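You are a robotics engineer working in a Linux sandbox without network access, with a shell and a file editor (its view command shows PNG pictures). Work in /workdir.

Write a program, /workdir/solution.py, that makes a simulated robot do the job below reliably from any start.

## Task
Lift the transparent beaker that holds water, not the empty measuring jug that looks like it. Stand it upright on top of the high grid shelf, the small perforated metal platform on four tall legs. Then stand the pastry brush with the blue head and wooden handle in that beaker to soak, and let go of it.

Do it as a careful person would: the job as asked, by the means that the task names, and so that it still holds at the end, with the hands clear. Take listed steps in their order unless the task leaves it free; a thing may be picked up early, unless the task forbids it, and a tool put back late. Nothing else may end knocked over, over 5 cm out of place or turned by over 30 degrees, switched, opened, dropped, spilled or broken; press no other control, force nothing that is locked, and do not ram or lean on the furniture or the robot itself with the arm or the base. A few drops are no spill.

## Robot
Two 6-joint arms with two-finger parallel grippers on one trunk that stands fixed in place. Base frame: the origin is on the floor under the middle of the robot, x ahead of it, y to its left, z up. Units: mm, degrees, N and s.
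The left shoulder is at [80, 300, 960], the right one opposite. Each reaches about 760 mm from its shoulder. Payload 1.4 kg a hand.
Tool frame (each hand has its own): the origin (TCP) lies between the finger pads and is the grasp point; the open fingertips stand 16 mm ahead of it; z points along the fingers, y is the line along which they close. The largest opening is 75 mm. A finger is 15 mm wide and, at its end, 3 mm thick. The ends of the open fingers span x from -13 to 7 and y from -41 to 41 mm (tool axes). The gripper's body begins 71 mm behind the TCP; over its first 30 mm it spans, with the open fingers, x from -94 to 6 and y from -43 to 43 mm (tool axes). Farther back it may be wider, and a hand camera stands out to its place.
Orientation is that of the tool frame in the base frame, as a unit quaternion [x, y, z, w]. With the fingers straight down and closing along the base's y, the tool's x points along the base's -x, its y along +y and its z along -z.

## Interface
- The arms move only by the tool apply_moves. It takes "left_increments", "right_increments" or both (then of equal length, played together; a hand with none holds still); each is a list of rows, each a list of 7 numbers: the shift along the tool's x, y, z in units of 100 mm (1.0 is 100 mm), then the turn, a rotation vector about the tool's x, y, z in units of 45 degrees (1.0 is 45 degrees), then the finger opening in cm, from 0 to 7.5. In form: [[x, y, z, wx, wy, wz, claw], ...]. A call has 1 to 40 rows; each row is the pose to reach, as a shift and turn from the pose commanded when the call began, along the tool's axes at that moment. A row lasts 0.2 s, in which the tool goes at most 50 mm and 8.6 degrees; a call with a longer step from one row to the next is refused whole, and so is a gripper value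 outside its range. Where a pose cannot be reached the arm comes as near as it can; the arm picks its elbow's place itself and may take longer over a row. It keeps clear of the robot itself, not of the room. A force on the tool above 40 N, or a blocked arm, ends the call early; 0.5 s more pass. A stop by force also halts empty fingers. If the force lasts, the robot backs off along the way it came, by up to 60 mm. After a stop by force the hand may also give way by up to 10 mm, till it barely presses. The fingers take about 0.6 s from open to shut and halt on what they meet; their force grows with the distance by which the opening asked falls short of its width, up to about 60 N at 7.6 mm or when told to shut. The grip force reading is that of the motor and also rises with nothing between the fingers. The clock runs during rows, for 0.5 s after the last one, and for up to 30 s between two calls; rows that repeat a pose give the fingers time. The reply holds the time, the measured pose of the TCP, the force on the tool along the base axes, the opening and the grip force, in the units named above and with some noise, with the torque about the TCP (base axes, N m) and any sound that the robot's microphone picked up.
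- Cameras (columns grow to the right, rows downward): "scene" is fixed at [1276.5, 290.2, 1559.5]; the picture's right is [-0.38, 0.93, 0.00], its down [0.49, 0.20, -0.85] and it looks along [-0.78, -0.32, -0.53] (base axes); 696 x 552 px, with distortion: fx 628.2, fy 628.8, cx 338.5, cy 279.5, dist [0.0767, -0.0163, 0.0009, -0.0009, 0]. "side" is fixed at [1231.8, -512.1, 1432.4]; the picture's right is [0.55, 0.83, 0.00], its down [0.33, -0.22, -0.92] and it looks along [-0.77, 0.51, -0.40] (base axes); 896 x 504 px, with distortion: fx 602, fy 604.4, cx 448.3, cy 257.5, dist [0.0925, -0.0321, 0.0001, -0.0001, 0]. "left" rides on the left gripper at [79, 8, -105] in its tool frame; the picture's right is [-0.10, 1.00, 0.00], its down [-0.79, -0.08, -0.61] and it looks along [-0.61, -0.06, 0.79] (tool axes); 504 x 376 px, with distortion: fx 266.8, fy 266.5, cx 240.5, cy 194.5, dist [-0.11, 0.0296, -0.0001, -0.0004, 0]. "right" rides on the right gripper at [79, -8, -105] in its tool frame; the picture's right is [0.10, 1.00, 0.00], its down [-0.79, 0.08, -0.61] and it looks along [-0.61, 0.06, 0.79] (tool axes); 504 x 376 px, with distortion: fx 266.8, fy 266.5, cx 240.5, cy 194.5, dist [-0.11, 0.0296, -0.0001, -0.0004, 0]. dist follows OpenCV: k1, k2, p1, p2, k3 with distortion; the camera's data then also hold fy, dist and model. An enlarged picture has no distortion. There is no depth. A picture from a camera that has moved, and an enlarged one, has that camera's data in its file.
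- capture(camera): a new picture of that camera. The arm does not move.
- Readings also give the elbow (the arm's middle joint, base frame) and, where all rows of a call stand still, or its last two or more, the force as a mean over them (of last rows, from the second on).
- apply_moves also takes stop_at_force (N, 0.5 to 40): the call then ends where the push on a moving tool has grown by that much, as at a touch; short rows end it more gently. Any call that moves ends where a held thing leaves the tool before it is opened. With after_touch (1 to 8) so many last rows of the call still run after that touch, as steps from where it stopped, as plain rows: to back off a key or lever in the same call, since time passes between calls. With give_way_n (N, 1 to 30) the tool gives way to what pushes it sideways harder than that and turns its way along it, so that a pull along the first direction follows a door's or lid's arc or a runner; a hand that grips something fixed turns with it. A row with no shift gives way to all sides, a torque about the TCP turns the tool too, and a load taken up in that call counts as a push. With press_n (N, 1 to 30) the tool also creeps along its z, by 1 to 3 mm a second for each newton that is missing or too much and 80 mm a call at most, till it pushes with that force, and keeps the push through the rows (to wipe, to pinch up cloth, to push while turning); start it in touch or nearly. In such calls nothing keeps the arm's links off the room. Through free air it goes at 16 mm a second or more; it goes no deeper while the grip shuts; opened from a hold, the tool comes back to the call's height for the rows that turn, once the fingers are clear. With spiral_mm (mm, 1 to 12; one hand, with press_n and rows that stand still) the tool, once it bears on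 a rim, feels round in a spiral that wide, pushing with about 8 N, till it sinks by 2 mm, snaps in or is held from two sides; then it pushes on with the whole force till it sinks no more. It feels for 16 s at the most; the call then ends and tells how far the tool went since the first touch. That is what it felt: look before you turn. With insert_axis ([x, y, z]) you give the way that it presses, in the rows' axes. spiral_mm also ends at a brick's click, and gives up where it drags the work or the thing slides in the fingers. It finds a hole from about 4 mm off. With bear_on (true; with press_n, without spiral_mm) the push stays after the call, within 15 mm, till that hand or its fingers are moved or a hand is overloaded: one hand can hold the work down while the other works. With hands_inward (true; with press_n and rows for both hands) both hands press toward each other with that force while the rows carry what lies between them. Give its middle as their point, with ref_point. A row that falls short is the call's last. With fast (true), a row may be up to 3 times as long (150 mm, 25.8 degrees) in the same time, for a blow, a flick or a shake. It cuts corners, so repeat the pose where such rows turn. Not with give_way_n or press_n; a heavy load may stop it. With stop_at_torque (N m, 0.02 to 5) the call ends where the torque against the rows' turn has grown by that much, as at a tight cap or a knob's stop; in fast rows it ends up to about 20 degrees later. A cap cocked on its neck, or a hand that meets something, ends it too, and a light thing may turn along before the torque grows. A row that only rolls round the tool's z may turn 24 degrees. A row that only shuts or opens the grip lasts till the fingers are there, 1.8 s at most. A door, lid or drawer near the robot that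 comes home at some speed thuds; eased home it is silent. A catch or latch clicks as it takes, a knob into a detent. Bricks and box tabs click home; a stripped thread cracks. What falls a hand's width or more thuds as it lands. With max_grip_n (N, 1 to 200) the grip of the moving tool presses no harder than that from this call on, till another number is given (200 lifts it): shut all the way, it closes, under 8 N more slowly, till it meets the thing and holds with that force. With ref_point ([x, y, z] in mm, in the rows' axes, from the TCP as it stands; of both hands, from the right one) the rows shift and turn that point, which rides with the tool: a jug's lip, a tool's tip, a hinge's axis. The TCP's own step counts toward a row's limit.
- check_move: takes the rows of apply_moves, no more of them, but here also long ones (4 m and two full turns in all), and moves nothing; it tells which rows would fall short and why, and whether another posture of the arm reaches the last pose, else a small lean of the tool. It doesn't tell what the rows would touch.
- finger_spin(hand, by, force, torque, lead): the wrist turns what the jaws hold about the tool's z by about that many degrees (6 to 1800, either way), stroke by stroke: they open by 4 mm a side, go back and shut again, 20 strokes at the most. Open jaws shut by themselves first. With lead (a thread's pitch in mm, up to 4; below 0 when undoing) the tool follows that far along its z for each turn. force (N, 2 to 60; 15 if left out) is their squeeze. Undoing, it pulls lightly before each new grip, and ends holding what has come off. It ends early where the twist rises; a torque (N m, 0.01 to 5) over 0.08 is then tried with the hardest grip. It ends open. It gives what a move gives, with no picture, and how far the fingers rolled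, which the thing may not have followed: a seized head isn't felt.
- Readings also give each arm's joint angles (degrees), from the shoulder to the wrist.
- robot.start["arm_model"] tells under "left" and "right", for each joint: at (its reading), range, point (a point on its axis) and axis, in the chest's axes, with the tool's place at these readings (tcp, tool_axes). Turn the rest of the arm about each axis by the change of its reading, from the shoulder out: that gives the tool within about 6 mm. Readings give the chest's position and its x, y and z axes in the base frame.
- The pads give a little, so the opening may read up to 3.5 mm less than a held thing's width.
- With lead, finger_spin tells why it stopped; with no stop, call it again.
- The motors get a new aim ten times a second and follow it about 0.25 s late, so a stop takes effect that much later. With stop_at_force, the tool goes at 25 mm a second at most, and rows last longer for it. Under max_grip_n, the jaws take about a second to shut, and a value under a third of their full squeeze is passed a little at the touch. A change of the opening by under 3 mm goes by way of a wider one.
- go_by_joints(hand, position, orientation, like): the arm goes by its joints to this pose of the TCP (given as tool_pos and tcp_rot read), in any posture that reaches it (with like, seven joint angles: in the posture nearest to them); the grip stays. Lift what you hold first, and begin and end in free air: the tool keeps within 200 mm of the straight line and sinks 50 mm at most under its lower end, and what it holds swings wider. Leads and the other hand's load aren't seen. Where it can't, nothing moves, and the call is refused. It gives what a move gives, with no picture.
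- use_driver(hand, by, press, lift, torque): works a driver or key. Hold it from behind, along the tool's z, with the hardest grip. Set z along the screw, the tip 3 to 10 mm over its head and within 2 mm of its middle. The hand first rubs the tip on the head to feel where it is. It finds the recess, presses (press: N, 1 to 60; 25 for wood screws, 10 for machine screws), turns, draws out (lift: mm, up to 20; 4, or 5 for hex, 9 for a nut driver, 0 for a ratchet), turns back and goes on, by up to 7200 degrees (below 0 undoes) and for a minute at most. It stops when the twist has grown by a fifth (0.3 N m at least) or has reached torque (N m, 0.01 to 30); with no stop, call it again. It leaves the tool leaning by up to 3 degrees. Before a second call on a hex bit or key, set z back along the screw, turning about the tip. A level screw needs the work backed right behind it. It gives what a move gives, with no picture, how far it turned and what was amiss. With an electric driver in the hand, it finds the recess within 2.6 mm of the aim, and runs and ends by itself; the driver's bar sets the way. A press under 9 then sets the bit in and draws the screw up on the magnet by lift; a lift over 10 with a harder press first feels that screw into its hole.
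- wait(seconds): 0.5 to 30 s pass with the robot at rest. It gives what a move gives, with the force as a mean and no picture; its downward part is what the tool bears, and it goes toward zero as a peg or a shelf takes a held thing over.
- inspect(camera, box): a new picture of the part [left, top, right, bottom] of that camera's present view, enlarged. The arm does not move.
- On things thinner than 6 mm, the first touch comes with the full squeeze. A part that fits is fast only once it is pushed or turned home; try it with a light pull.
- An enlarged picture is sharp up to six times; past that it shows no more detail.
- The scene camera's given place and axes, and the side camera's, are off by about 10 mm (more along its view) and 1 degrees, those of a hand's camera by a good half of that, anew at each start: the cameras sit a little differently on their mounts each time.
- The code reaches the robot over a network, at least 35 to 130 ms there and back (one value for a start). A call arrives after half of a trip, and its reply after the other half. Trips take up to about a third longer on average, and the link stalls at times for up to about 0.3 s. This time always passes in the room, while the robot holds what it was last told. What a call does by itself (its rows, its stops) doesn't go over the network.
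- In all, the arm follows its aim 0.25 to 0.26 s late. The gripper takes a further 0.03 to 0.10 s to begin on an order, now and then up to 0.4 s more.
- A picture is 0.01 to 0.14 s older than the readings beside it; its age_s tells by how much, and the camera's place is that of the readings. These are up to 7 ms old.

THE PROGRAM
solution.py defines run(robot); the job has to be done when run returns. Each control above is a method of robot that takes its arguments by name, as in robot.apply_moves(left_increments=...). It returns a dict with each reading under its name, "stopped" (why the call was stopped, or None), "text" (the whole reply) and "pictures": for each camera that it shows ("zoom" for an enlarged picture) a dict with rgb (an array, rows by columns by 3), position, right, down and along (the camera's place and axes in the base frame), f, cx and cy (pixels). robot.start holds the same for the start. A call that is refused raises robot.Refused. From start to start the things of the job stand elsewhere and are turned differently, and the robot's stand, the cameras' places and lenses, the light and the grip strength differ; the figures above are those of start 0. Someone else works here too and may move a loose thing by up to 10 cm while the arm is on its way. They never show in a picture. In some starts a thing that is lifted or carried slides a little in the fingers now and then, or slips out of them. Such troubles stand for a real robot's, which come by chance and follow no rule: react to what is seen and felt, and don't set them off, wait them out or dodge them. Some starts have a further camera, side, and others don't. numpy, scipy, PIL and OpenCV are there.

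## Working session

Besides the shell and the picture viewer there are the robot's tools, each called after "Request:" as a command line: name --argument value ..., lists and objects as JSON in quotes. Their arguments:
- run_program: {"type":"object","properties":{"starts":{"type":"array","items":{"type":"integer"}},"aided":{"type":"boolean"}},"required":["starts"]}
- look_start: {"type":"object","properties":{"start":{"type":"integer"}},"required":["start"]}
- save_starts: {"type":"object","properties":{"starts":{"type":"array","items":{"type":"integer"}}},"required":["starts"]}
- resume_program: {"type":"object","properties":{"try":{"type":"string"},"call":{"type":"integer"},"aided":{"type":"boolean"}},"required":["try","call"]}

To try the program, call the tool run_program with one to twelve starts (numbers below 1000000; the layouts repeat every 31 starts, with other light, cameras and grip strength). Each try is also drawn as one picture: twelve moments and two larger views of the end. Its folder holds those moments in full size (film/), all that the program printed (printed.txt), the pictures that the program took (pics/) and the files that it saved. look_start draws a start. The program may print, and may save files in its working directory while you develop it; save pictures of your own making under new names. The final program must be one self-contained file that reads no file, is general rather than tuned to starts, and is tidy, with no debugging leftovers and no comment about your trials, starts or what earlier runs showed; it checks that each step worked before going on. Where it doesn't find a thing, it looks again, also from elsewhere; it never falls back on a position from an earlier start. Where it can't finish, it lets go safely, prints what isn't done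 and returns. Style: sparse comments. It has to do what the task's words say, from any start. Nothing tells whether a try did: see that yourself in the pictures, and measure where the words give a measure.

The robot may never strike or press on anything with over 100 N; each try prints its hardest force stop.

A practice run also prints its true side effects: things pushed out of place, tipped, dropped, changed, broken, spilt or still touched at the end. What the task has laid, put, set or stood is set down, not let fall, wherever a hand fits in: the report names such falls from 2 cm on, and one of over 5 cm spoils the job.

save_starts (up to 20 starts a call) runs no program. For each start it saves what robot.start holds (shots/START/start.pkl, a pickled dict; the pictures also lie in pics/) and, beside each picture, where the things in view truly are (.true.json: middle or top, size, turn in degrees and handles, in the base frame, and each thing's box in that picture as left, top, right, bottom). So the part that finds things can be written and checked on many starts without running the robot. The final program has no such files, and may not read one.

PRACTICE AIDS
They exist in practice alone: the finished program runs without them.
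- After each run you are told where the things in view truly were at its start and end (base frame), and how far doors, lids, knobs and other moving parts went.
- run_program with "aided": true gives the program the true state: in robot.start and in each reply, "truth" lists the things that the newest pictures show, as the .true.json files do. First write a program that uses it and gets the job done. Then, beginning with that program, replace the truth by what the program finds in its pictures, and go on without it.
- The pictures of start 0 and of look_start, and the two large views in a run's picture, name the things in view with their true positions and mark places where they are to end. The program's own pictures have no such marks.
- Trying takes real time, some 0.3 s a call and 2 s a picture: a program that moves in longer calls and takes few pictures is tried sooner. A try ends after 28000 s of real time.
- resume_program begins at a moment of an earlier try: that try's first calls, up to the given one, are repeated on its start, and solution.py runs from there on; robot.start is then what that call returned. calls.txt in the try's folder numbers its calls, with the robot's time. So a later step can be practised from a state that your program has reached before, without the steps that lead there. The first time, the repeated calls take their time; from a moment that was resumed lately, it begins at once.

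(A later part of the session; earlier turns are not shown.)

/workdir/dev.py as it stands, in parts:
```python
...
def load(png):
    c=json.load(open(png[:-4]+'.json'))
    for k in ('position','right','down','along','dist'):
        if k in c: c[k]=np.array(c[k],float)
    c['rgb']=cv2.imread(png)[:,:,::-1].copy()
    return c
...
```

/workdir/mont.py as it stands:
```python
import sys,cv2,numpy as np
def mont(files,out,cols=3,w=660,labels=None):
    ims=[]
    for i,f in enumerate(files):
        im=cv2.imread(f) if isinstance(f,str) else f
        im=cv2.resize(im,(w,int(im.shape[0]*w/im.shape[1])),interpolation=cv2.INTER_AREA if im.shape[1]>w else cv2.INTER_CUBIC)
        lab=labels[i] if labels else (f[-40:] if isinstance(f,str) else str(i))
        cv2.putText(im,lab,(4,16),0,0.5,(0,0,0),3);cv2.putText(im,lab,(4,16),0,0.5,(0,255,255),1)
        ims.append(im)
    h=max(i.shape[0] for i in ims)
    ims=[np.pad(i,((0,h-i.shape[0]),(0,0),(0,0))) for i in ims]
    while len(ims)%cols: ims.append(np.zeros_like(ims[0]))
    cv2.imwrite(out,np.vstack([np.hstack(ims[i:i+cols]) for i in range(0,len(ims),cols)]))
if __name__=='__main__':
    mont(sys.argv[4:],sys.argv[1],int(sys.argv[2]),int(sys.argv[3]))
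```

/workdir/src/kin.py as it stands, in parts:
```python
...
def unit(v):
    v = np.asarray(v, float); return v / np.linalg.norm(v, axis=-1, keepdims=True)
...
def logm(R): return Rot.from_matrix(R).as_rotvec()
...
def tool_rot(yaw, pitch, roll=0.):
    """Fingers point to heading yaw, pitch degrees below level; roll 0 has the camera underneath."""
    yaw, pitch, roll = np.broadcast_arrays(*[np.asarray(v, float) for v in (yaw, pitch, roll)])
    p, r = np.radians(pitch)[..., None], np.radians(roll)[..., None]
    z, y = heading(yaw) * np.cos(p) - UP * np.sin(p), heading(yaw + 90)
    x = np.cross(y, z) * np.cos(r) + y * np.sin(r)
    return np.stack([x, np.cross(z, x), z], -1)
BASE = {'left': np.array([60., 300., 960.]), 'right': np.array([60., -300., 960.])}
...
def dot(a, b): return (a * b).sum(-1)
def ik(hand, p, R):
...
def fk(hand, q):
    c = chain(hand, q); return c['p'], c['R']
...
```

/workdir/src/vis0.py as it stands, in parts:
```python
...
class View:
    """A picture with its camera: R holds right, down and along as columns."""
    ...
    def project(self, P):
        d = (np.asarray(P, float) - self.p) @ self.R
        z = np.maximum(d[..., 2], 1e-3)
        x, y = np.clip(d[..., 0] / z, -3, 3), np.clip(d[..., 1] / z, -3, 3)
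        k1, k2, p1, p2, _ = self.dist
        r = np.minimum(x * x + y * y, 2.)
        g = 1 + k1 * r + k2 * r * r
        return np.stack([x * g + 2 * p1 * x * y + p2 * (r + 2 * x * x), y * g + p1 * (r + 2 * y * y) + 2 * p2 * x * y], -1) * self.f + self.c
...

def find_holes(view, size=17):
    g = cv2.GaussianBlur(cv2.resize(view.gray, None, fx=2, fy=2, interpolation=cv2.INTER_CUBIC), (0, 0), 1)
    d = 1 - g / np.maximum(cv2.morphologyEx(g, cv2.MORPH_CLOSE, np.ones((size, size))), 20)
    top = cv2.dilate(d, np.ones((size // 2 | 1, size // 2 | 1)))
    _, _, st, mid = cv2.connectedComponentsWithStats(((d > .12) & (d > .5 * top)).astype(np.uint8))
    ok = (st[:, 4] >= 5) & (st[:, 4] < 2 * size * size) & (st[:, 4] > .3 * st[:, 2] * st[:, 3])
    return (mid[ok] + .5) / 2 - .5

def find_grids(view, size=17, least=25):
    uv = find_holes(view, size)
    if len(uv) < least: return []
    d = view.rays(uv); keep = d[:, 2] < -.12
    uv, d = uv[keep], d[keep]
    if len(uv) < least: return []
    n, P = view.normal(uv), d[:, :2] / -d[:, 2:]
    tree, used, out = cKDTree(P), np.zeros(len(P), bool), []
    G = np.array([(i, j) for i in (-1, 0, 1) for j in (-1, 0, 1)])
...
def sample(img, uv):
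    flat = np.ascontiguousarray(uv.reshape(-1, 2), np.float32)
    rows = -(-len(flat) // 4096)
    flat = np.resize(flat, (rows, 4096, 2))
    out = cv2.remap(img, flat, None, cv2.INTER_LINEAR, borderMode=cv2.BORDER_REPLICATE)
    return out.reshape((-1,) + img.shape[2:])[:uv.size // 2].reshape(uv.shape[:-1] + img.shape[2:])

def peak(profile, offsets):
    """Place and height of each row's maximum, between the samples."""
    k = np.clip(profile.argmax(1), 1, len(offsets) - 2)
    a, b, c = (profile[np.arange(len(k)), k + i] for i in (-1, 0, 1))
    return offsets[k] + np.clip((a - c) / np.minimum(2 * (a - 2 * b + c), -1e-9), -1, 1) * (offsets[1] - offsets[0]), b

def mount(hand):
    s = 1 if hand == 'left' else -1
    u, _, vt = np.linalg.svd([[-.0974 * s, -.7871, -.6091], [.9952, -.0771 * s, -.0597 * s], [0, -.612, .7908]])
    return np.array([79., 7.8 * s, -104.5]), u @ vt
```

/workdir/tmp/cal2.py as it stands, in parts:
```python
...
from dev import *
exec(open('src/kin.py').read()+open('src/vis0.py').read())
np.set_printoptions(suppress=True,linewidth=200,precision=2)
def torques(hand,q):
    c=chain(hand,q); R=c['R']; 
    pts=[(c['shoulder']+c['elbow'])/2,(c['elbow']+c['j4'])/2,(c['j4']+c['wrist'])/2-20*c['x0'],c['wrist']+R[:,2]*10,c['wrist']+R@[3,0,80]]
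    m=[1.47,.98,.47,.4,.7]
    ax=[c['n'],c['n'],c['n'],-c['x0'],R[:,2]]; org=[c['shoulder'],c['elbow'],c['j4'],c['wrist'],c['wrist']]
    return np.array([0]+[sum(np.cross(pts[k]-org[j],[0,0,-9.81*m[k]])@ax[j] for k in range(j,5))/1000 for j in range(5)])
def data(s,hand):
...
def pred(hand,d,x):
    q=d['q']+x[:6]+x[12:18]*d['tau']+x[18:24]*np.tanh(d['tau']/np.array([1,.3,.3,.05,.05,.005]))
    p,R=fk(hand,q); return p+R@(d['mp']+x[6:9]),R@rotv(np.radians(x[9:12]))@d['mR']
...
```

View /workdir/tmp/a.png

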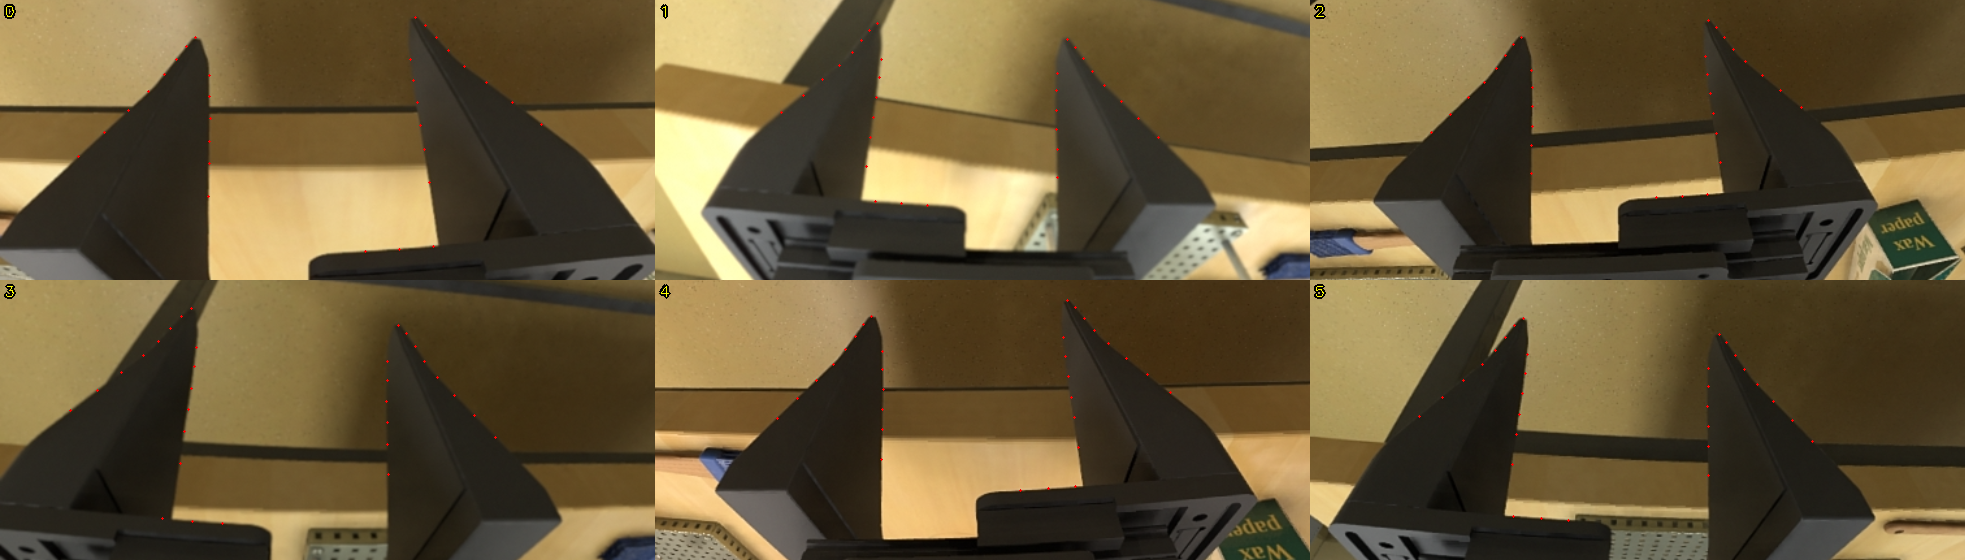

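```bash
cd /workdir; python3 - <<'E'
s=open('src/vis0.py').read()
a=s.index('def find_holes'); b=s.index('def find_grids')
s=s[:a]+'''def find_holes(view, size):
    img = cv2.GaussianBlur(cv2.resize(view.rgb, None, fx=2, fy=2, interpolation=cv2.INTER_CUBIC), (0, 0), 1)
    ground = cv2.medianBlur(img, size).astype(np.float32)
    d = np.linalg.norm(img - ground, axis=2) / (np.linalg.norm(ground, axis=2) + 20)
    top = cv2.dilate(d, np.ones((size // 2 | 1, size // 2 | 1)))
    _, _, st, mid = cv2.connectedComponentsWithStats(((d > .06) & (d > .5 * top)).astype(np.uint8))
    ok = (st[:, 4] >= size * size / 60) & (st[:, 4] < size * size) & (st[:, 4] > .3 * st[:, 2] * st[:, 3])
    return (mid[ok] + .5) / 2 - .5

'''+s[b:]
open('src/vis0.py','w').write(s)
E
cat >> src/vis0.py <<'E'

# Outline of the fully open left gripper in its tool frame; the right one is its mirror image.
FINGER_OUT = np.array([[6, 41.3, 10], [6, 42.7, 2], [6, 44.2, -6], [6, 46.2, -14], [6, 49.5, -22], [6, 52.9, -30], [6, 56.3, -38]])
FINGER_IN = np.array([[-10, 38.3, 13], [-16, 38.7, 8], [-22, 38.9, 2], [-28, 39.4, -4], [-34, 39.9, -10], [-42, 40.5, -19]])

def fit_mount(view, hand):
    """How far the hand's camera sits off its nominal place, from where it sees the open fingers."""
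    def both(one, slide): return np.r_[one, one * [1, -1, 1], slide] * [1, 1 if hand == 'left' else -1, 1]
    P = both(np.r_[FINGER_OUT, FINGER_IN, [[6, 39.5, 15.6]]], [[6, y, -63.8] for y in (24, 18, 12)])
    out = both(np.r_[[[0, 1, 0]] * 7, [[0, -1, 0]] * 6, [[.79, 0, .61]]], [[0, 0, 1]] * 3)
    along = unit(both(np.r_[np.gradient(FINGER_OUT, axis=0), np.gradient(FINGER_IN, axis=0), [[0, 1, 0]]], [[0, 1, 0]] * 3))
    view = copy.copy(view)
    view.p, view.R = mount(hand)
    warm = np.sqrt(np.maximum(view.rgb.astype(np.float32) @ np.float32([.6, .6, -.7]), 1))
    uv = view.project(P)
    n = unit(view.project(P + .1 * along) - uv)[:, ::-1] * [1, -1]
    n *= np.sign(dot(n, view.project(P + .1 * out) - uv))[:, None]
    shifts = np.mgrid[-13:13.1:1, -13:13.1:1, -27:27.1:2].reshape(3, -1).T @ view.R.T
    uv, soft = view.project(P - shifts[:, None]), cv2.GaussianBlur(warm, (0, 0), 1.2)
    x = shifts[np.tanh((sample(soft, uv + 2 * n) - sample(soft, uv - 2 * n)) / 1.5).sum(1).argmax()]
    soft = cv2.GaussianBlur(warm, (0, 0), .8)
    for reach in (5, 4, 3):
        t, uv = np.arange(-reach, reach + .1, .5), view.project(P - x)
        line = uv[:, None] + n[:, None] * t[:, None]
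        d, height = peak(sample(soft, line + .7 * n[:, None]) - sample(soft, line - .7 * n[:, None]), t)
        fit = least_squares(lambda x: (dot(view.project(P - x) - uv, n) - d) * (height > .15), x, loss='cauchy', f_scale=reach / 4)
        x = fit.x
    return x, np.mean((np.abs(fit.fun) < 1.5) & (height > .15))
E
sed -i '1i import copy' src/kin.py
cat > tmp/cal3.py <<'E'
import sys; sys.path.insert(0,'.')
from dev import *
exec(open('src/kin.py').read()+open('src/vis0.py').read())
np.set_printoptions(suppress=True,linewidth=200,precision=2)
X=np.load('tmp/fingers.npz')['X']; E=[]
for s in range(31):
    st=pickle.load(open(f'shots/{s}/start.pkl','rb'))
    for k,h in enumerate(('left','right')):
        x,qual=fit_mount(View(st['pictures'][h]),h); E.append(np.r_[x-X[2*s+k,:3],qual])
print(np.abs(E).max(0),np.min(E,0))
for s in (2,5,12,17):
    D=pickle.load(open(f'runs/005_start{s}/calib.pkl','rb')); n=[]
    for L in D['log']:
        v=View(L['pic']); L['grids']=find_grids(v,21)
        n.append([(len(g['cells']),*map(int,g['cells'].max(0)+1)) for g in L['grids'] if (v.p+g['origin'])[2]>1000])
    print([k for k in n if k])
    pickle.dump(D,open(f'tmp/cal{s}.pkl','wb'))
E
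python3 tmp/cal3.py
cat > tmp/cal4.py <<'E'
import sys; sys.path.insert(0,'.'); sys.path.insert(0,'tmp')
from cal2 import *
for s in (2,5,12,17):
  st=pickle.load(open(f'shots/{s}/start.pkl','rb'))
  for hand in ('left','right'):
    D=data(s,hand); mx=fit_mount(View(st['pictures'][hand]),hand)[0]; mp,mR=mount(hand)
    for d in D: d['mp'],d['mR']=mp,mR
    def base(x,d):
        p,R=pred(hand,d,x); o=p+d['origin']-d['sh']
        e=np.degrees(logm(R@d['Rc'].T)); return np.r_[e,o[:2]+69.85,o[2]-(0 if d['kind']=='top' else -168)]
    for name,c in (('off',np.zeros(6)),('comp',np.array([0,.06,.06,.35,.35,.35]))):
      sig=np.array([3]*6+[1.]*3+[.6]*3); m0=np.r_[np.zeros(6),mx,0,0,0]; x=m0.copy()
      for stage in (0,1):
        def res(x,raw=False):
            r=np.array([base(np.r_[x,c,np.zeros(6)],d) for d in D])
            for k,d in enumerate(D):
                if not(d['full'] and d['kind']!='plate'): r[k,3:5]=((r[k,3:5]+6.35)%12.7-6.35)*stage
            if raw: return r
            r=(r/[.15,.15,.15,1,1,1]).ravel()
            return np.r_[np.sign(r)*np.sqrt(4*np.log1p(r*r/4)),(x-m0)/sig]
        x=least_squares(res,x,x_scale=sig).x
      r=res(x,True)
      err=[]
      for p,R in (([400,BASE[hand][1],885],tool_rot(0,90)),([550,BASE[hand][1]*.3,900],tool_rot(0,70)),([680,0,950],tool_rot(-np.sign(BASE[hand][1])*25,20))):
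        q=ik(hand,np.array(p,float),R)[0]; err.append(fk(hand,q+x[:6]+c*torques(hand,q))[0]-p)
      print(s,hand,name,len(D),'mad',1.48*np.median(np.abs(r),0),'bad',(np.abs(r[:,5])>4).sum(),'off',x[:6],'dm',x[6:]-m0[6:],'\n        tcp err',*np.round(err,1))
E
python3 tmp/cal4.py
```

```text
[0.52 0.66 0.23 1.  ] [-0.52 -0.5  -0.11  0.87]
[[(34, 10, 4)], [(143, 12, 12)], [(45, 8, 9)], [(144, 13, 12)], [(136, 12, 13)], [(146, 14, 15)], [(140, 12, 12)], [(141, 12, 12)], [(49, 9, 10)], [(140, 12, 12)], [(72, 18, 12)], [(141, 12, 12)], [(143, 12, 12)], [(99, 12, 12)], [(144, 12, 12)]]
[[(27, 7, 6)], [(37, 9, 8)], [(109, 15, 10)], [(44, 7, 10)], [(62, 11, 18)], [(103, 13, 12)], [(146, 14, 12)], [(152, 14, 14)], [(134, 12, 13)], [(124, 12, 12)], [(152, 13, 12)], [(44, 12, 12)], [(155, 14, 14)], [(112, 14, 12)], [(122, 12, 12)], [(91, 10, 12)], [(118, 13, 10)], [(125, 13, 12)], [(67, 10, 9)], [(144, 13, 12)]]
[[(56, 11, 8)], [(78, 10, 12)], [(47, 8, 10)], [(115, 12, 12)], [(65, 9, 12)], [(56, 10, 9)], [(54, 12, 7)], [(134, 13, 14)], [(146, 13, 13)], [(58, 11, 8)], [(145, 14, 12)], [(145, 14, 12)], [(46, 16, 10)], [(100, 12, 10)], [(161, 15, 13), (74, 12, 10)], [(96, 12, 10)], [(139, 12, 13)], [(142, 12, 12)], [(144, 14, 12)]]
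[[(52, 8, 10)], [(80, 10, 11)], [(60, 9, 9)], [(81, 8, 11)], [(130, 13, 15)], [(132, 12, 13)], [(65, 13, 8)], [(144, 13, 13)], [(125, 13, 13)], [(151, 13, 14)], [(141, 12, 13)], [(51, 16, 18)], [(136, 12, 12)], [(36, 10, 5)], [(143, 12, 12)], [(71, 8, 12)], [(49, 9, 10)], [(141, 12, 12)]]
2 left off 17 mad [0.16 0.16 0.17 2.23 1.49 0.9 ] bad 3 off [ 0.02  1.92 -2.32  5.76  1.18  3.33] dm [ 1.95 -0.34  1.85 -0.58 -0.52  0.46] 
        tcp err [-14.    6.1   2.7] [-15.7  13.5  -8.1] [ -3.6   8.7 -24.4]
2 left comp 17 mad [0.17 0.19 0.17 1.99 1.47 1.56] bad 3 off [ 0.02  1.23 -2.66  5.4   1.18  3.34] dm [ 1.94 -0.3   1.93 -0.57 -0.49  0.43] 
        tcp err [-12.2   6.1   3.3] [-15.1  13.2  -8.8] [ -4.2   9.  -26.6]
2 right off 20 mad [0.43 0.14 0.11 1.6  0.57 0.96] bad 0 off [ 0.89 -0.45  0.99 -1.08 -2.22  1.13] dm [ 0.17  0.07 -1.84  0.16 -0.6  -0.02] 
        tcp err [-0.2 -0.3 -1.7] [0.8 3.2 0.1] [-2.8  4.3  1.4]
2 right comp 20 mad [0.42 0.19 0.12 1.72 0.57 0.94] bad 0 off [ 0.93 -1.11  0.73 -1.46 -2.37  1.11] dm [ 0.07  0.11 -1.4   0.1  -0.58 -0.04] 
        tcp err [ 1.3 -0.5 -1.3] [ 1.2  3.4 -1.1] [-3.5  4.  -1.8]
5 left off 14 mad [0.16 0.09 0.14 1.   1.22 0.88] bad 0 off [-0.44 -1.39  2.11 -1.92  0.31 -0.82] dm [ 0.05 -0.26  0.09 -0.84 -0.24  0.18] 
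        tcp err [-1.5 -2.3 -1. ] [ 0.9 -4.6  3.3] [-4.  -3.7  6.4]
5 left comp 14 mad [0.17 0.08 0.19 1.31 1.55 0.31] bad 0 off [-0.44 -2.04  1.74 -2.27  0.29 -0.86] dm [ 0.08 -0.31  0.24 -0.85 -0.2   0.22] 
        tcp err [ 0.3 -2.5 -0.3] [ 1.4 -5.   2.5] [-4.5 -3.5  3.9]
5 right off 18 mad [0.43 0.22 0.08 3.38 0.72 1.83] bad 0 off [ 0.56 -0.59  0.89 -3.76 -0.96  0.16] dm [ 0.94 -0.19 -1.45  0.44 -0.62  0.08] 
        tcp err [11.8  0.7 -2.2] [11.3  7.8  3.9] [ 2.8  5.9 13.8]
5 right comp 18 mad [0.39 0.27 0.14 2.31 1.87 3.23] bad 2 off [ 1.3  -3.4   3.13 -3.98 -1.67  0.34] dm [ 2.32 -0.75 -2.07  0.26 -0.68  0.43] 
        tcp err [1.8 3.2 1.3] [3.2 9.8 9.2] [-7.6  8.5 15. ]
12 left off 12 mad [0.06 0.12 0.13 1.13 0.69 0.58] bad 0 off [-0.32 -1.26  1.23 -4.01  0.76 -0.81] dm [ 0.04 -0.24 -0.82 -0.11 -0.25  0.15] 
        tcp err [11.9 -0.4  0.3] [12.4 -7.   8.5] [ 3.2 -4.1 20. ]
12 left comp 12 mad [0.08 0.11 0.15 1.17 0.68 0.3 ] bad 0 off [-0.31 -1.86  0.87 -4.36  0.76 -0.8 ] dm [-0.   -0.23 -0.64 -0.1  -0.24  0.14] 
        tcp err [13.7 -0.3  0.8] [12.9 -7.3  7.2] [ 2.9 -3.8 16.8]
12 right off 13 mad [2.88 5.77 0.14 2.29 3.68 3.85] bad 5 off [ 1.39 -2.55  1.85  0.98 -0.66  5.04] dm [-1.55 -0.02 -2.56 -0.92 -0.5   0.35] 
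        tcp err [-10.9   9.9   8.3] [-11.6  10.5  12.9] [-14.8  13.3  11.3]
12 right comp 13 mad [0.4  0.3  0.14 1.26 1.03 2.32] bad 3 off [-0.67  0.3  -1.33 -4.76  0.87  4.02] dm [ 0.19  0.37  0.37 -0.22 -0.44 -0.13] 
        tcp err [24.6  1.4 -3.8] [21.1  8.2 -0.9] [11.2  2.7 10.7]
17 left off 12 mad [0.15 0.19 0.1  0.97 0.51 1.28] bad 0 off [-0.23 -1.59  2.64 -2.01  0.81 -4.54] dm [-0.63 -1.05 -0.66 -0.33 -0.29  0.5 ] 
        tcp err [-3.7 -2.5 -1.9] [ 1.2 -3.8  2.5] [-4.7 -2.1  4.9]
17 left comp 12 mad [0.17 0.17 0.1  0.96 0.36 0.96] bad 0 off [-0.23 -2.26  2.27 -2.36  0.78 -4.56] dm [-0.55 -1.08 -0.58 -0.33 -0.22  0.52] 
        tcp err [-1.7 -2.6 -1.1] [ 1.8 -4.1  1.9] [-5.1 -1.9  2.7]
17 right off 15 mad [0.28 0.34 0.16 2.35 1.14 1.29] bad 0 off [ 2.19 -0.76  0.93 -1.65 -4.31 -1.8 ] dm [-0.43 -0.25 -2.12 -0.21 -0.1   0.14] 
        tcp err [ 3.2 -0.8  0.4] [1.  7.7 4.3] [-5.3 11.2  7.8]
17 right comp 15 mad [0.24 0.38 0.21 1.96 1.63 1.62] bad 1 off [ 2.23 -1.32  0.62 -1.96 -4.43 -1.86] dm [-0.43 -0.33 -1.85 -0.2  -0.1   0.2 ] 
        tcp err [ 4.5 -0.9  0.4] [1.1 7.9 2.4] [-6.  11.   3.6]
```

```bash
cd /workdir; cat > tmp/cal5.py <<'E'
import sys; sys.path.insert(0,'.')
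from dev import *
exec(open('src/kin.py').read()+open('src/vis0.py').read())
np.set_printoptions(suppress=True,linewidth=200,precision=1)
ims=[]
for s,hand in ((2,'left'),(12,'right')):
    D=pickle.load(open(f'tmp/cal{s}.pkl','rb')); sh=np.array(D['T']['high grid shelf']['top'])
    for k,L in enumerate(D['log']):
        if L['hand']!=hand: continue
        v=View(L['pic'])
        for g in L['grids']:
            if len(g['cells'])>70:
                o=v.p+g['origin']-[sh[0],sh[1],0]
                print(s,k,len(g['cells']),g['cells'].max(0)+1,'%.2f'%g['rms'],np.degrees(g['turn']),o, ik(hand,L['p'],L['R'])[0]) if k<12 or k>32 else 0
                if g['rms']>.3 and len(ims)<6:
                    im=cv2.resize(v.rgb[:,:,::-1],None,fx=1.3,fy=1.3)
                    for u in g['uv']: cv2.circle(im,tuple(np.round((u+.5)*1.3-.5).astype(int)),1,(0,0,255),-1)
                    ims.append(im)
mont(ims,'tmp/a.png',3,655)
E
python3 tmp/cal5.py
```

```text
2 0 200 [30. 15.] 0.19 [ 3.4  2.1 -1.4] [ 17.3 107.6 879.7] [-11.5  37.5  74.3  35.3 -47.8 -99.9]
2 0 82 [12. 11.] 0.15 [ 3.4  2.1 -1.4] [-84.1 -57.6 879.7] [-11.5  37.5  74.3  35.3 -47.8 -99.9]
2 1 156 [22. 25.] 0.24 [ 5.1  2.5 -1. ] [-42.2 -61.  880.9] [-20.3  31.5  84.2  18.2 -25.3 -77.2]
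2 2 119 [16. 15.] 0.18 [ 8.2  6.1 -2.2] [ 42.5  98.9 901.3] [-33.2  48.4  39.9  55.   -0.1 -86.1]
2 3 206 [30. 16.] 0.23 [ 5.2  2.3 -2.5] [ 22.6 101.8 869.3] [-34.6  43.7  45.5  57.5   5.8  46.8]
2 4 81 [13. 11.] 0.46 [ 6.8  2.4 -1.2] [-92.9 -63.2 887.7] [-36.3  41.4  65.   25.   -1.9 -94.7]
2 5 133 [20. 15.] 0.26 [ 7.1  2.  -2.2] [ 20.4 104.9 868.3] [-48.7  51.9  38.3  50.3  31.1  56.5]
2 6 149 [17. 15.] 0.15 [ 6.3  3.3 -1.2] [ 37.3 106.1 886.7] [-27.3  27.   93.9   7.7  -2.7 -93.1]
2 7 179 [21. 15.] 0.23 [ 5.5  3.  -2.9] [ 24.5 101.2 873.7] [-37.6  49.6  31.3  70.3   9.6  61.1]
2 8 94 [14. 12.] 0.26 [8.  4.1 0.1] [ 34.8 156.  895.6] [ -42.7   24.1   94.6   -0.6   37.7 -103.1]
2 9 151 [20. 15.] 0.17 [ 5.1  3.6 -1.4] [ 36.9 108.1 882.7] [-16.6  22.8  95.6  16.  -14.  -87.5]
2 10 165 [20. 15.] 0.21 [ 5.7  1.9 -2.3] [ 33.6 103.2 869. ] [-38.5  29.2  73.6  35.8   9.5  57.1]
2 11 158 [26. 15.] 0.23 [ 5.9  4.1 -2.1] [ 27.  107.5 885.7] [ -26.1   24.6   82.4   33.2    3.6 -103.4]
12 33 107 [16. 15.] 0.24 [ 6.4 -1.4 -1.3] [ 58.3 105.1 874.3] [  45.2   20.7   91.2    8.3  -25.4 -102.6]
12 34 161 [15. 13.] 1.11 [ 8.4 -6.8 -2.5] [ -80.9  -72.4 1025.1] [ 33.5  46.3  25.2  74.1 -34.7 -82.2]
12 34 74 [12. 10.] 15.66 [  6.1   6.7 -29.4] [ -58.2  -54.7 1184.7] [ 33.5  46.3  25.2  74.1 -34.7 -82.2]
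12 35 130 [22. 15.] 0.23 [ 6.7 -2.5 -1.7] [ 44.  103.7 883. ] [ 48.   52.2  32.7  50.  -42.  -70.1]
12 36 96 [12. 10.] 0.43 [ 6.2 -3.8 -1.4] [ -64.9  -40.8 1042.9] [ 26.4  25.8  54.3  49.7 -18.6 -37. ]
12 38 139 [12. 13.] 0.24 [ 6.5 -4.3 -2.1] [ -57.7  -73.9 1048.4] [ 29.9  19.7  53.6  65.9 -32.1 -73.1]
12 39 85 [21. 14.] 0.34 [ 9.1 -5.8 -1.6] [ 37.9 113.3 863.5] [ 40.4  52.7  27.2  52.8 -32.7 -45. ]
12 40 132 [12. 12.] 0.16 [ 3.2  0.1 -1.3] [-56.7 -71.7 904.6] [ 48.5   0.4  97.3  34.9 -53.  -86.8]
12 40 142 [12. 12.] 0.16 [ 3.4 -0.2 -1.3] [ -54.3  -70.7 1074.6] [ 48.5   0.4  97.3  34.9 -53.  -86.8]
12 41 123 [19. 16.] 0.31 [ 7.1 -3.6 -2.9] [ 60.9 101.9 871.9] [ 42.2  42.4  39.1  66.4 -22.5 -82.3]
12 42 108 [11. 11.] 0.19 [ 6.7 -2.5 -1.1] [-60.9 -64.9 873. ] [ 37.6  -3.4  88.8  41.2 -31.6 -75.6]
12 42 144 [14. 12.] 0.24 [ 6.9 -3.3 -1.2] [ -69.   -77.5 1044.8] [ 37.6  -3.4  88.8  41.2 -31.6 -75.6]
```

View /workdir/tmp/a.png

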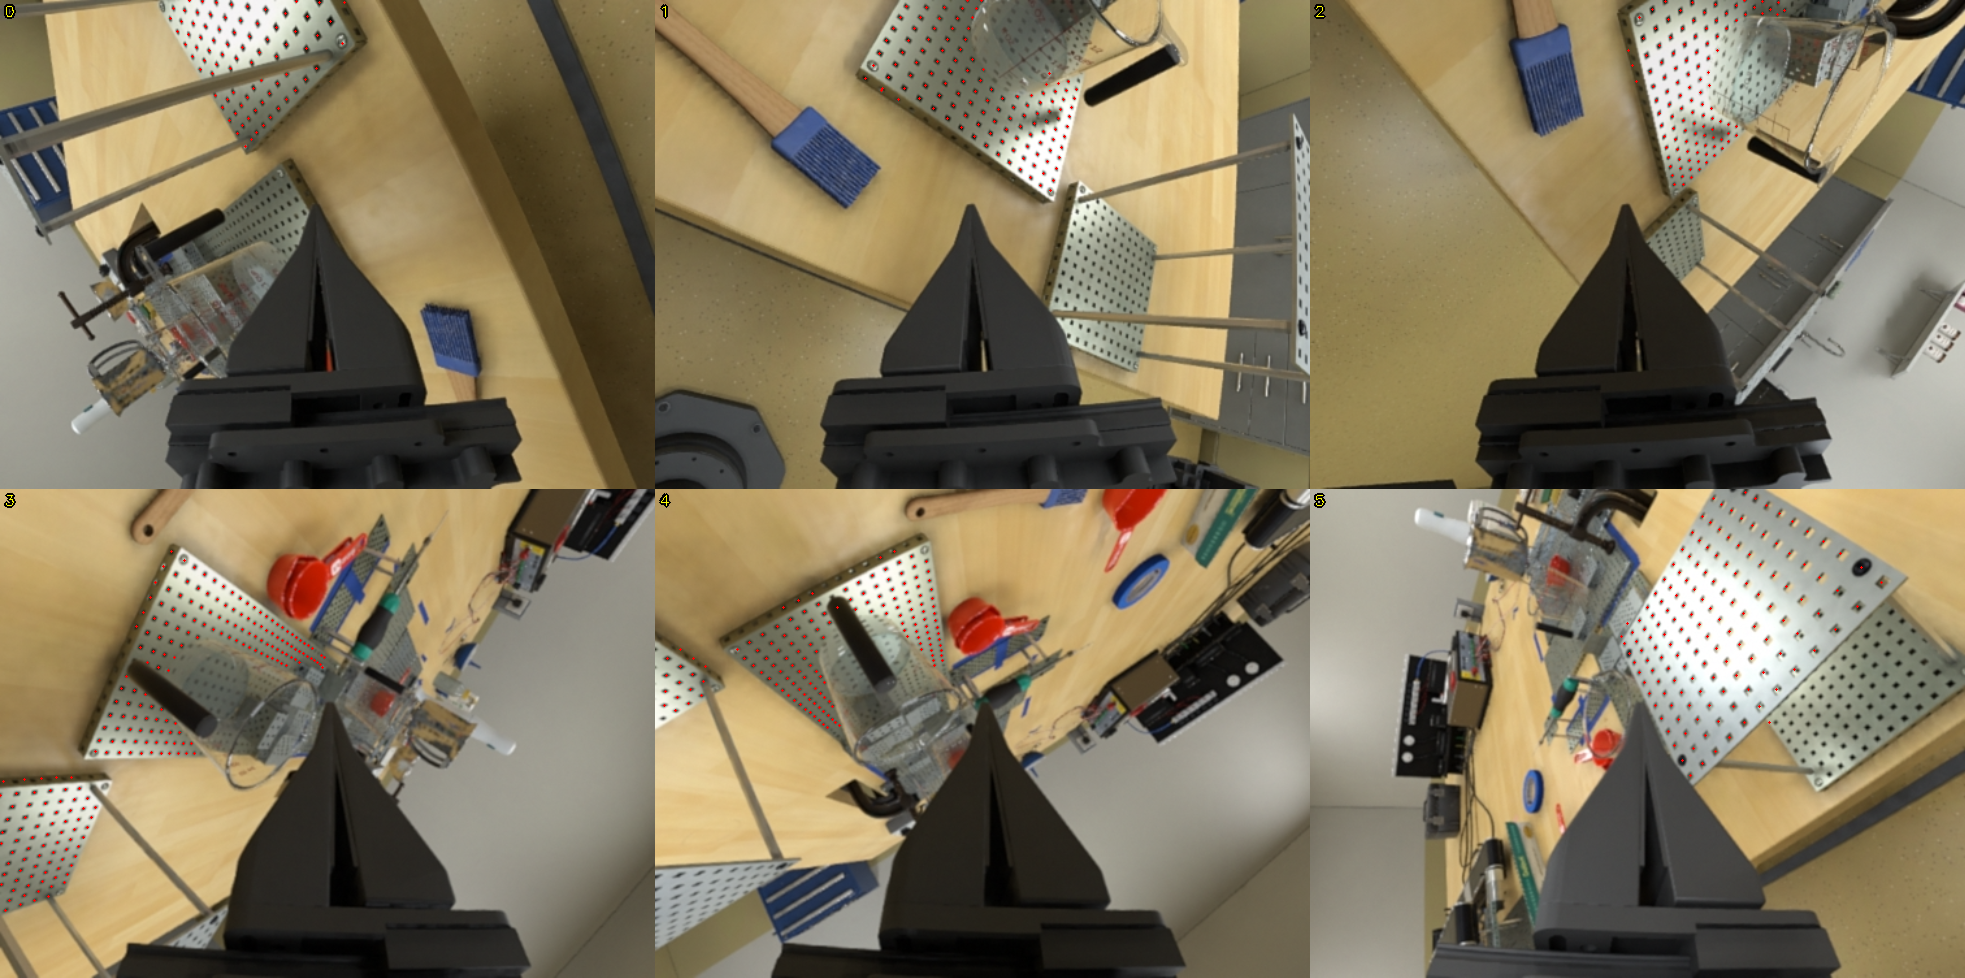

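```bash
cd /workdir && ls && ls src tmp runs && cat src/kin.py && cat src/mv0.py
```

```text
dev.py
mont.py
pics
runs
shots
solution.py
src
start0
summ.py
tmp
runs:
003_start2
004_start2
005_start12
005_start17
005_start2
005_start5

src:
kin.py
mv0.py
vis0.py

tmp:
a.png
b.png
cal1.py
cal12.pkl
cal17.pkl
cal2.pkl
cal2.py
cal3.py
cal4.py
cal5.pkl
cal5.py
fing.py
fing2.py
fing3.py
fing4.py
fing5.py
fingers.npz
lat.py
mounts.npy
t1.py
t2.py
import copy
import numpy as np, cv2
from scipy.spatial.transform import Rotation as Rot
UP = np.array([0., 0., 1.])
def unit(v):
    v = np.asarray(v, float); return v / np.linalg.norm(v, axis=-1, keepdims=True)
def rotv(v): return Rot.from_rotvec(v).as_matrix()
def logm(R): return Rot.from_matrix(R).as_rotvec()
def heading(deg):
    a = np.radians(deg); return np.stack([np.cos(a), np.sin(a), 0*a], -1)
def bearing(v): return np.degrees(np.arctan2(v[..., 1], v[..., 0]))
def wrap(deg): return (deg + 180.) % 360. - 180.
def tool_rot(yaw, pitch, roll=0.):
    """Fingers point to heading yaw, pitch degrees below level; roll 0 has the camera underneath."""
    yaw, pitch, roll = np.broadcast_arrays(*[np.asarray(v, float) for v in (yaw, pitch, roll)])
    p, r = np.radians(pitch)[..., None], np.radians(roll)[..., None]
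    z, y = heading(yaw) * np.cos(p) - UP * np.sin(p), heading(yaw + 90)
    x = np.cross(y, z) * np.cos(r) + y * np.sin(r)
    return np.stack([x, np.cross(z, x), z], -1)
BASE = {'left': np.array([60., 300., 960.]), 'right': np.array([60., -300., 960.])}
L1, L2, BEND, L3, TCPO = 264., 252.2, 13.77, 74., np.array([44., 0., 166.7])
def dot(a, b): return (a * b).sum(-1)
def ik(hand, p, R):
    w = p - R @ TCPO - BASE[hand]
    a = bearing(w)
    e, n, z = heading(a), heading(a + 90), R[..., 2]
    s = (np.arctan2(dot(z, e), z[..., 2]) + np.pi / 2) % (2 * np.pi) - np.pi / 2
    x0 = np.cross(n, e * np.sin(s)[..., None] + UP * np.cos(s)[..., None])
    q5 = np.arcsin(np.clip(dot(z, n), -1, 1))
    q6 = np.arctan2(dot(np.cross(x0, R[..., 0]), z), dot(x0, R[..., 0]))
    r, h = dot(w, e) - 20 - L3 * np.sin(s), w[..., 2] - L3 * np.cos(s)
    span = np.hypot(r, h)
    el = np.arccos(np.clip((span ** 2 - L1 ** 2 - L2 ** 2) / (2 * L1 * L2), -1, 1))
    q2 = np.arctan2(r, h) - np.arctan2(L2 * np.sin(el), L1 + L2 * np.cos(el))
    q3 = el + np.radians(BEND)
    return np.degrees(np.stack([np.radians(a), q2, q3, s - q2 - q3, q5, q6], -1)), span
def chain(hand, q):
    q = np.asarray(q, float)
    e, n, t = heading(q[..., 0]), heading(q[..., 0] + 90), np.radians(q)[..., None]
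    def way(a): return e * np.sin(a) + UP * np.cos(a)
    sh = BASE[hand] + 20 * e
    el = sh + L1 * way(t[..., 1, :])
    j4 = el + L2 * way(t[..., 1, :] + t[..., 2, :] - np.radians(BEND))
    d = way(t[..., 1, :] + t[..., 2, :] + t[..., 3, :])
    z, x0 = d * np.cos(t[..., 4, :]) + n * np.sin(t[..., 4, :]), np.cross(n, d)
    x = x0 * np.cos(t[..., 5, :]) + np.cross(z, x0) * np.sin(t[..., 5, :])
    R = np.stack([x, np.cross(z, x), z], -1)
    w = j4 + L3 * d
    return dict(shoulder=sh, elbow=el, j4=j4, wrist=w, n=n, x0=x0, R=R, p=w + R @ TCPO)
def fk(hand, q):
    c = chain(hand, q); return c['p'], c['R']
def feasible(q, span, m=0.):
    return (span < 513 - m) & (np.abs(q[..., 3]) < 86 - m) & (np.abs(q[..., 4]) < 84 - m) & (np.abs(q[..., 5]) < 114 - m) & (q[..., 2] < 165) & (q[..., 1] < 112)
import pickle
class Arm:
    def __init__(s, robot, hand):
        s.robot, s.hand, s.claw = robot, hand, 7.5
        s.take(robot.start); s.cp, s.cR = s.p.copy(), s.R.copy()
    def take(s, r):
        s.r = r; s.p = np.array(r[s.hand+'_tool_pos']); s.R = Rot.from_quat(r[s.hand+'_tcp_rot']).as_matrix()
        s.open = r[s.hand+'_opening']; s.force = np.array(r[s.hand+'_force'])
    def play(s, P, Rs, claws=None, **kw):
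        for i in range(0, len(P), 40):
            rows = [[*(s.cR.T@(p-s.cp)/100), *(logm(s.cR.T@R)/(np.pi/4)), s.claw if claws is None else claws[i+k]] for k, (p, R) in enumerate(zip(P[i:i+40], Rs[i:i+40]))]
            r = s.robot.apply_moves(**{s.hand+'_increments': [[float(v) for v in row] for row in rows]}, **kw)
            s.take(r); s.cp, s.cR = np.array(P[i:i+40][-1]), np.array(Rs[i:i+40][-1])
            if r['stopped']:
                print('STOP', r['stopped']); s.cp, s.cR = s.p.copy(), s.R.copy(); return False
        return True
    def joints(s, q, step=35, turn=7):
        q0 = ik(s.hand, s.cp, s.cR)[0]
        P, R = fk(s.hand, np.linspace(q0, q, 30))
        n = int(max(np.linalg.norm(np.diff(P, axis=0), axis=1).max()*29/step, np.degrees(np.linalg.norm(logm(R[:-1].transpose(0,2,1)@R[1:]), axis=1).max())*29/turn))+1
        return s.play(*fk(s.hand, np.linspace(q0, q, n+1)[1:]))
    def line(s, p, R=None, step=25, turn=5, **kw):
        R = s.cR if R is None else R; w = logm(s.cR.T@R); p = np.array(p, float)
        n = int(max(np.linalg.norm(p-s.cp)/step, np.degrees(np.linalg.norm(w))/turn))+1
        t = np.linspace(0, 1, n+1)[1:, None]
        return s.play(s.cp+t*(p-s.cp), s.cR@rotv(t*w), **kw)
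    def grip(s, mm, **kw):
        s.claw = mm/10; return s.play([s.cp]*2, [s.cR]*2, **kw)
def truth_of(r): return {t['name']: t for t in r['truth']}
```

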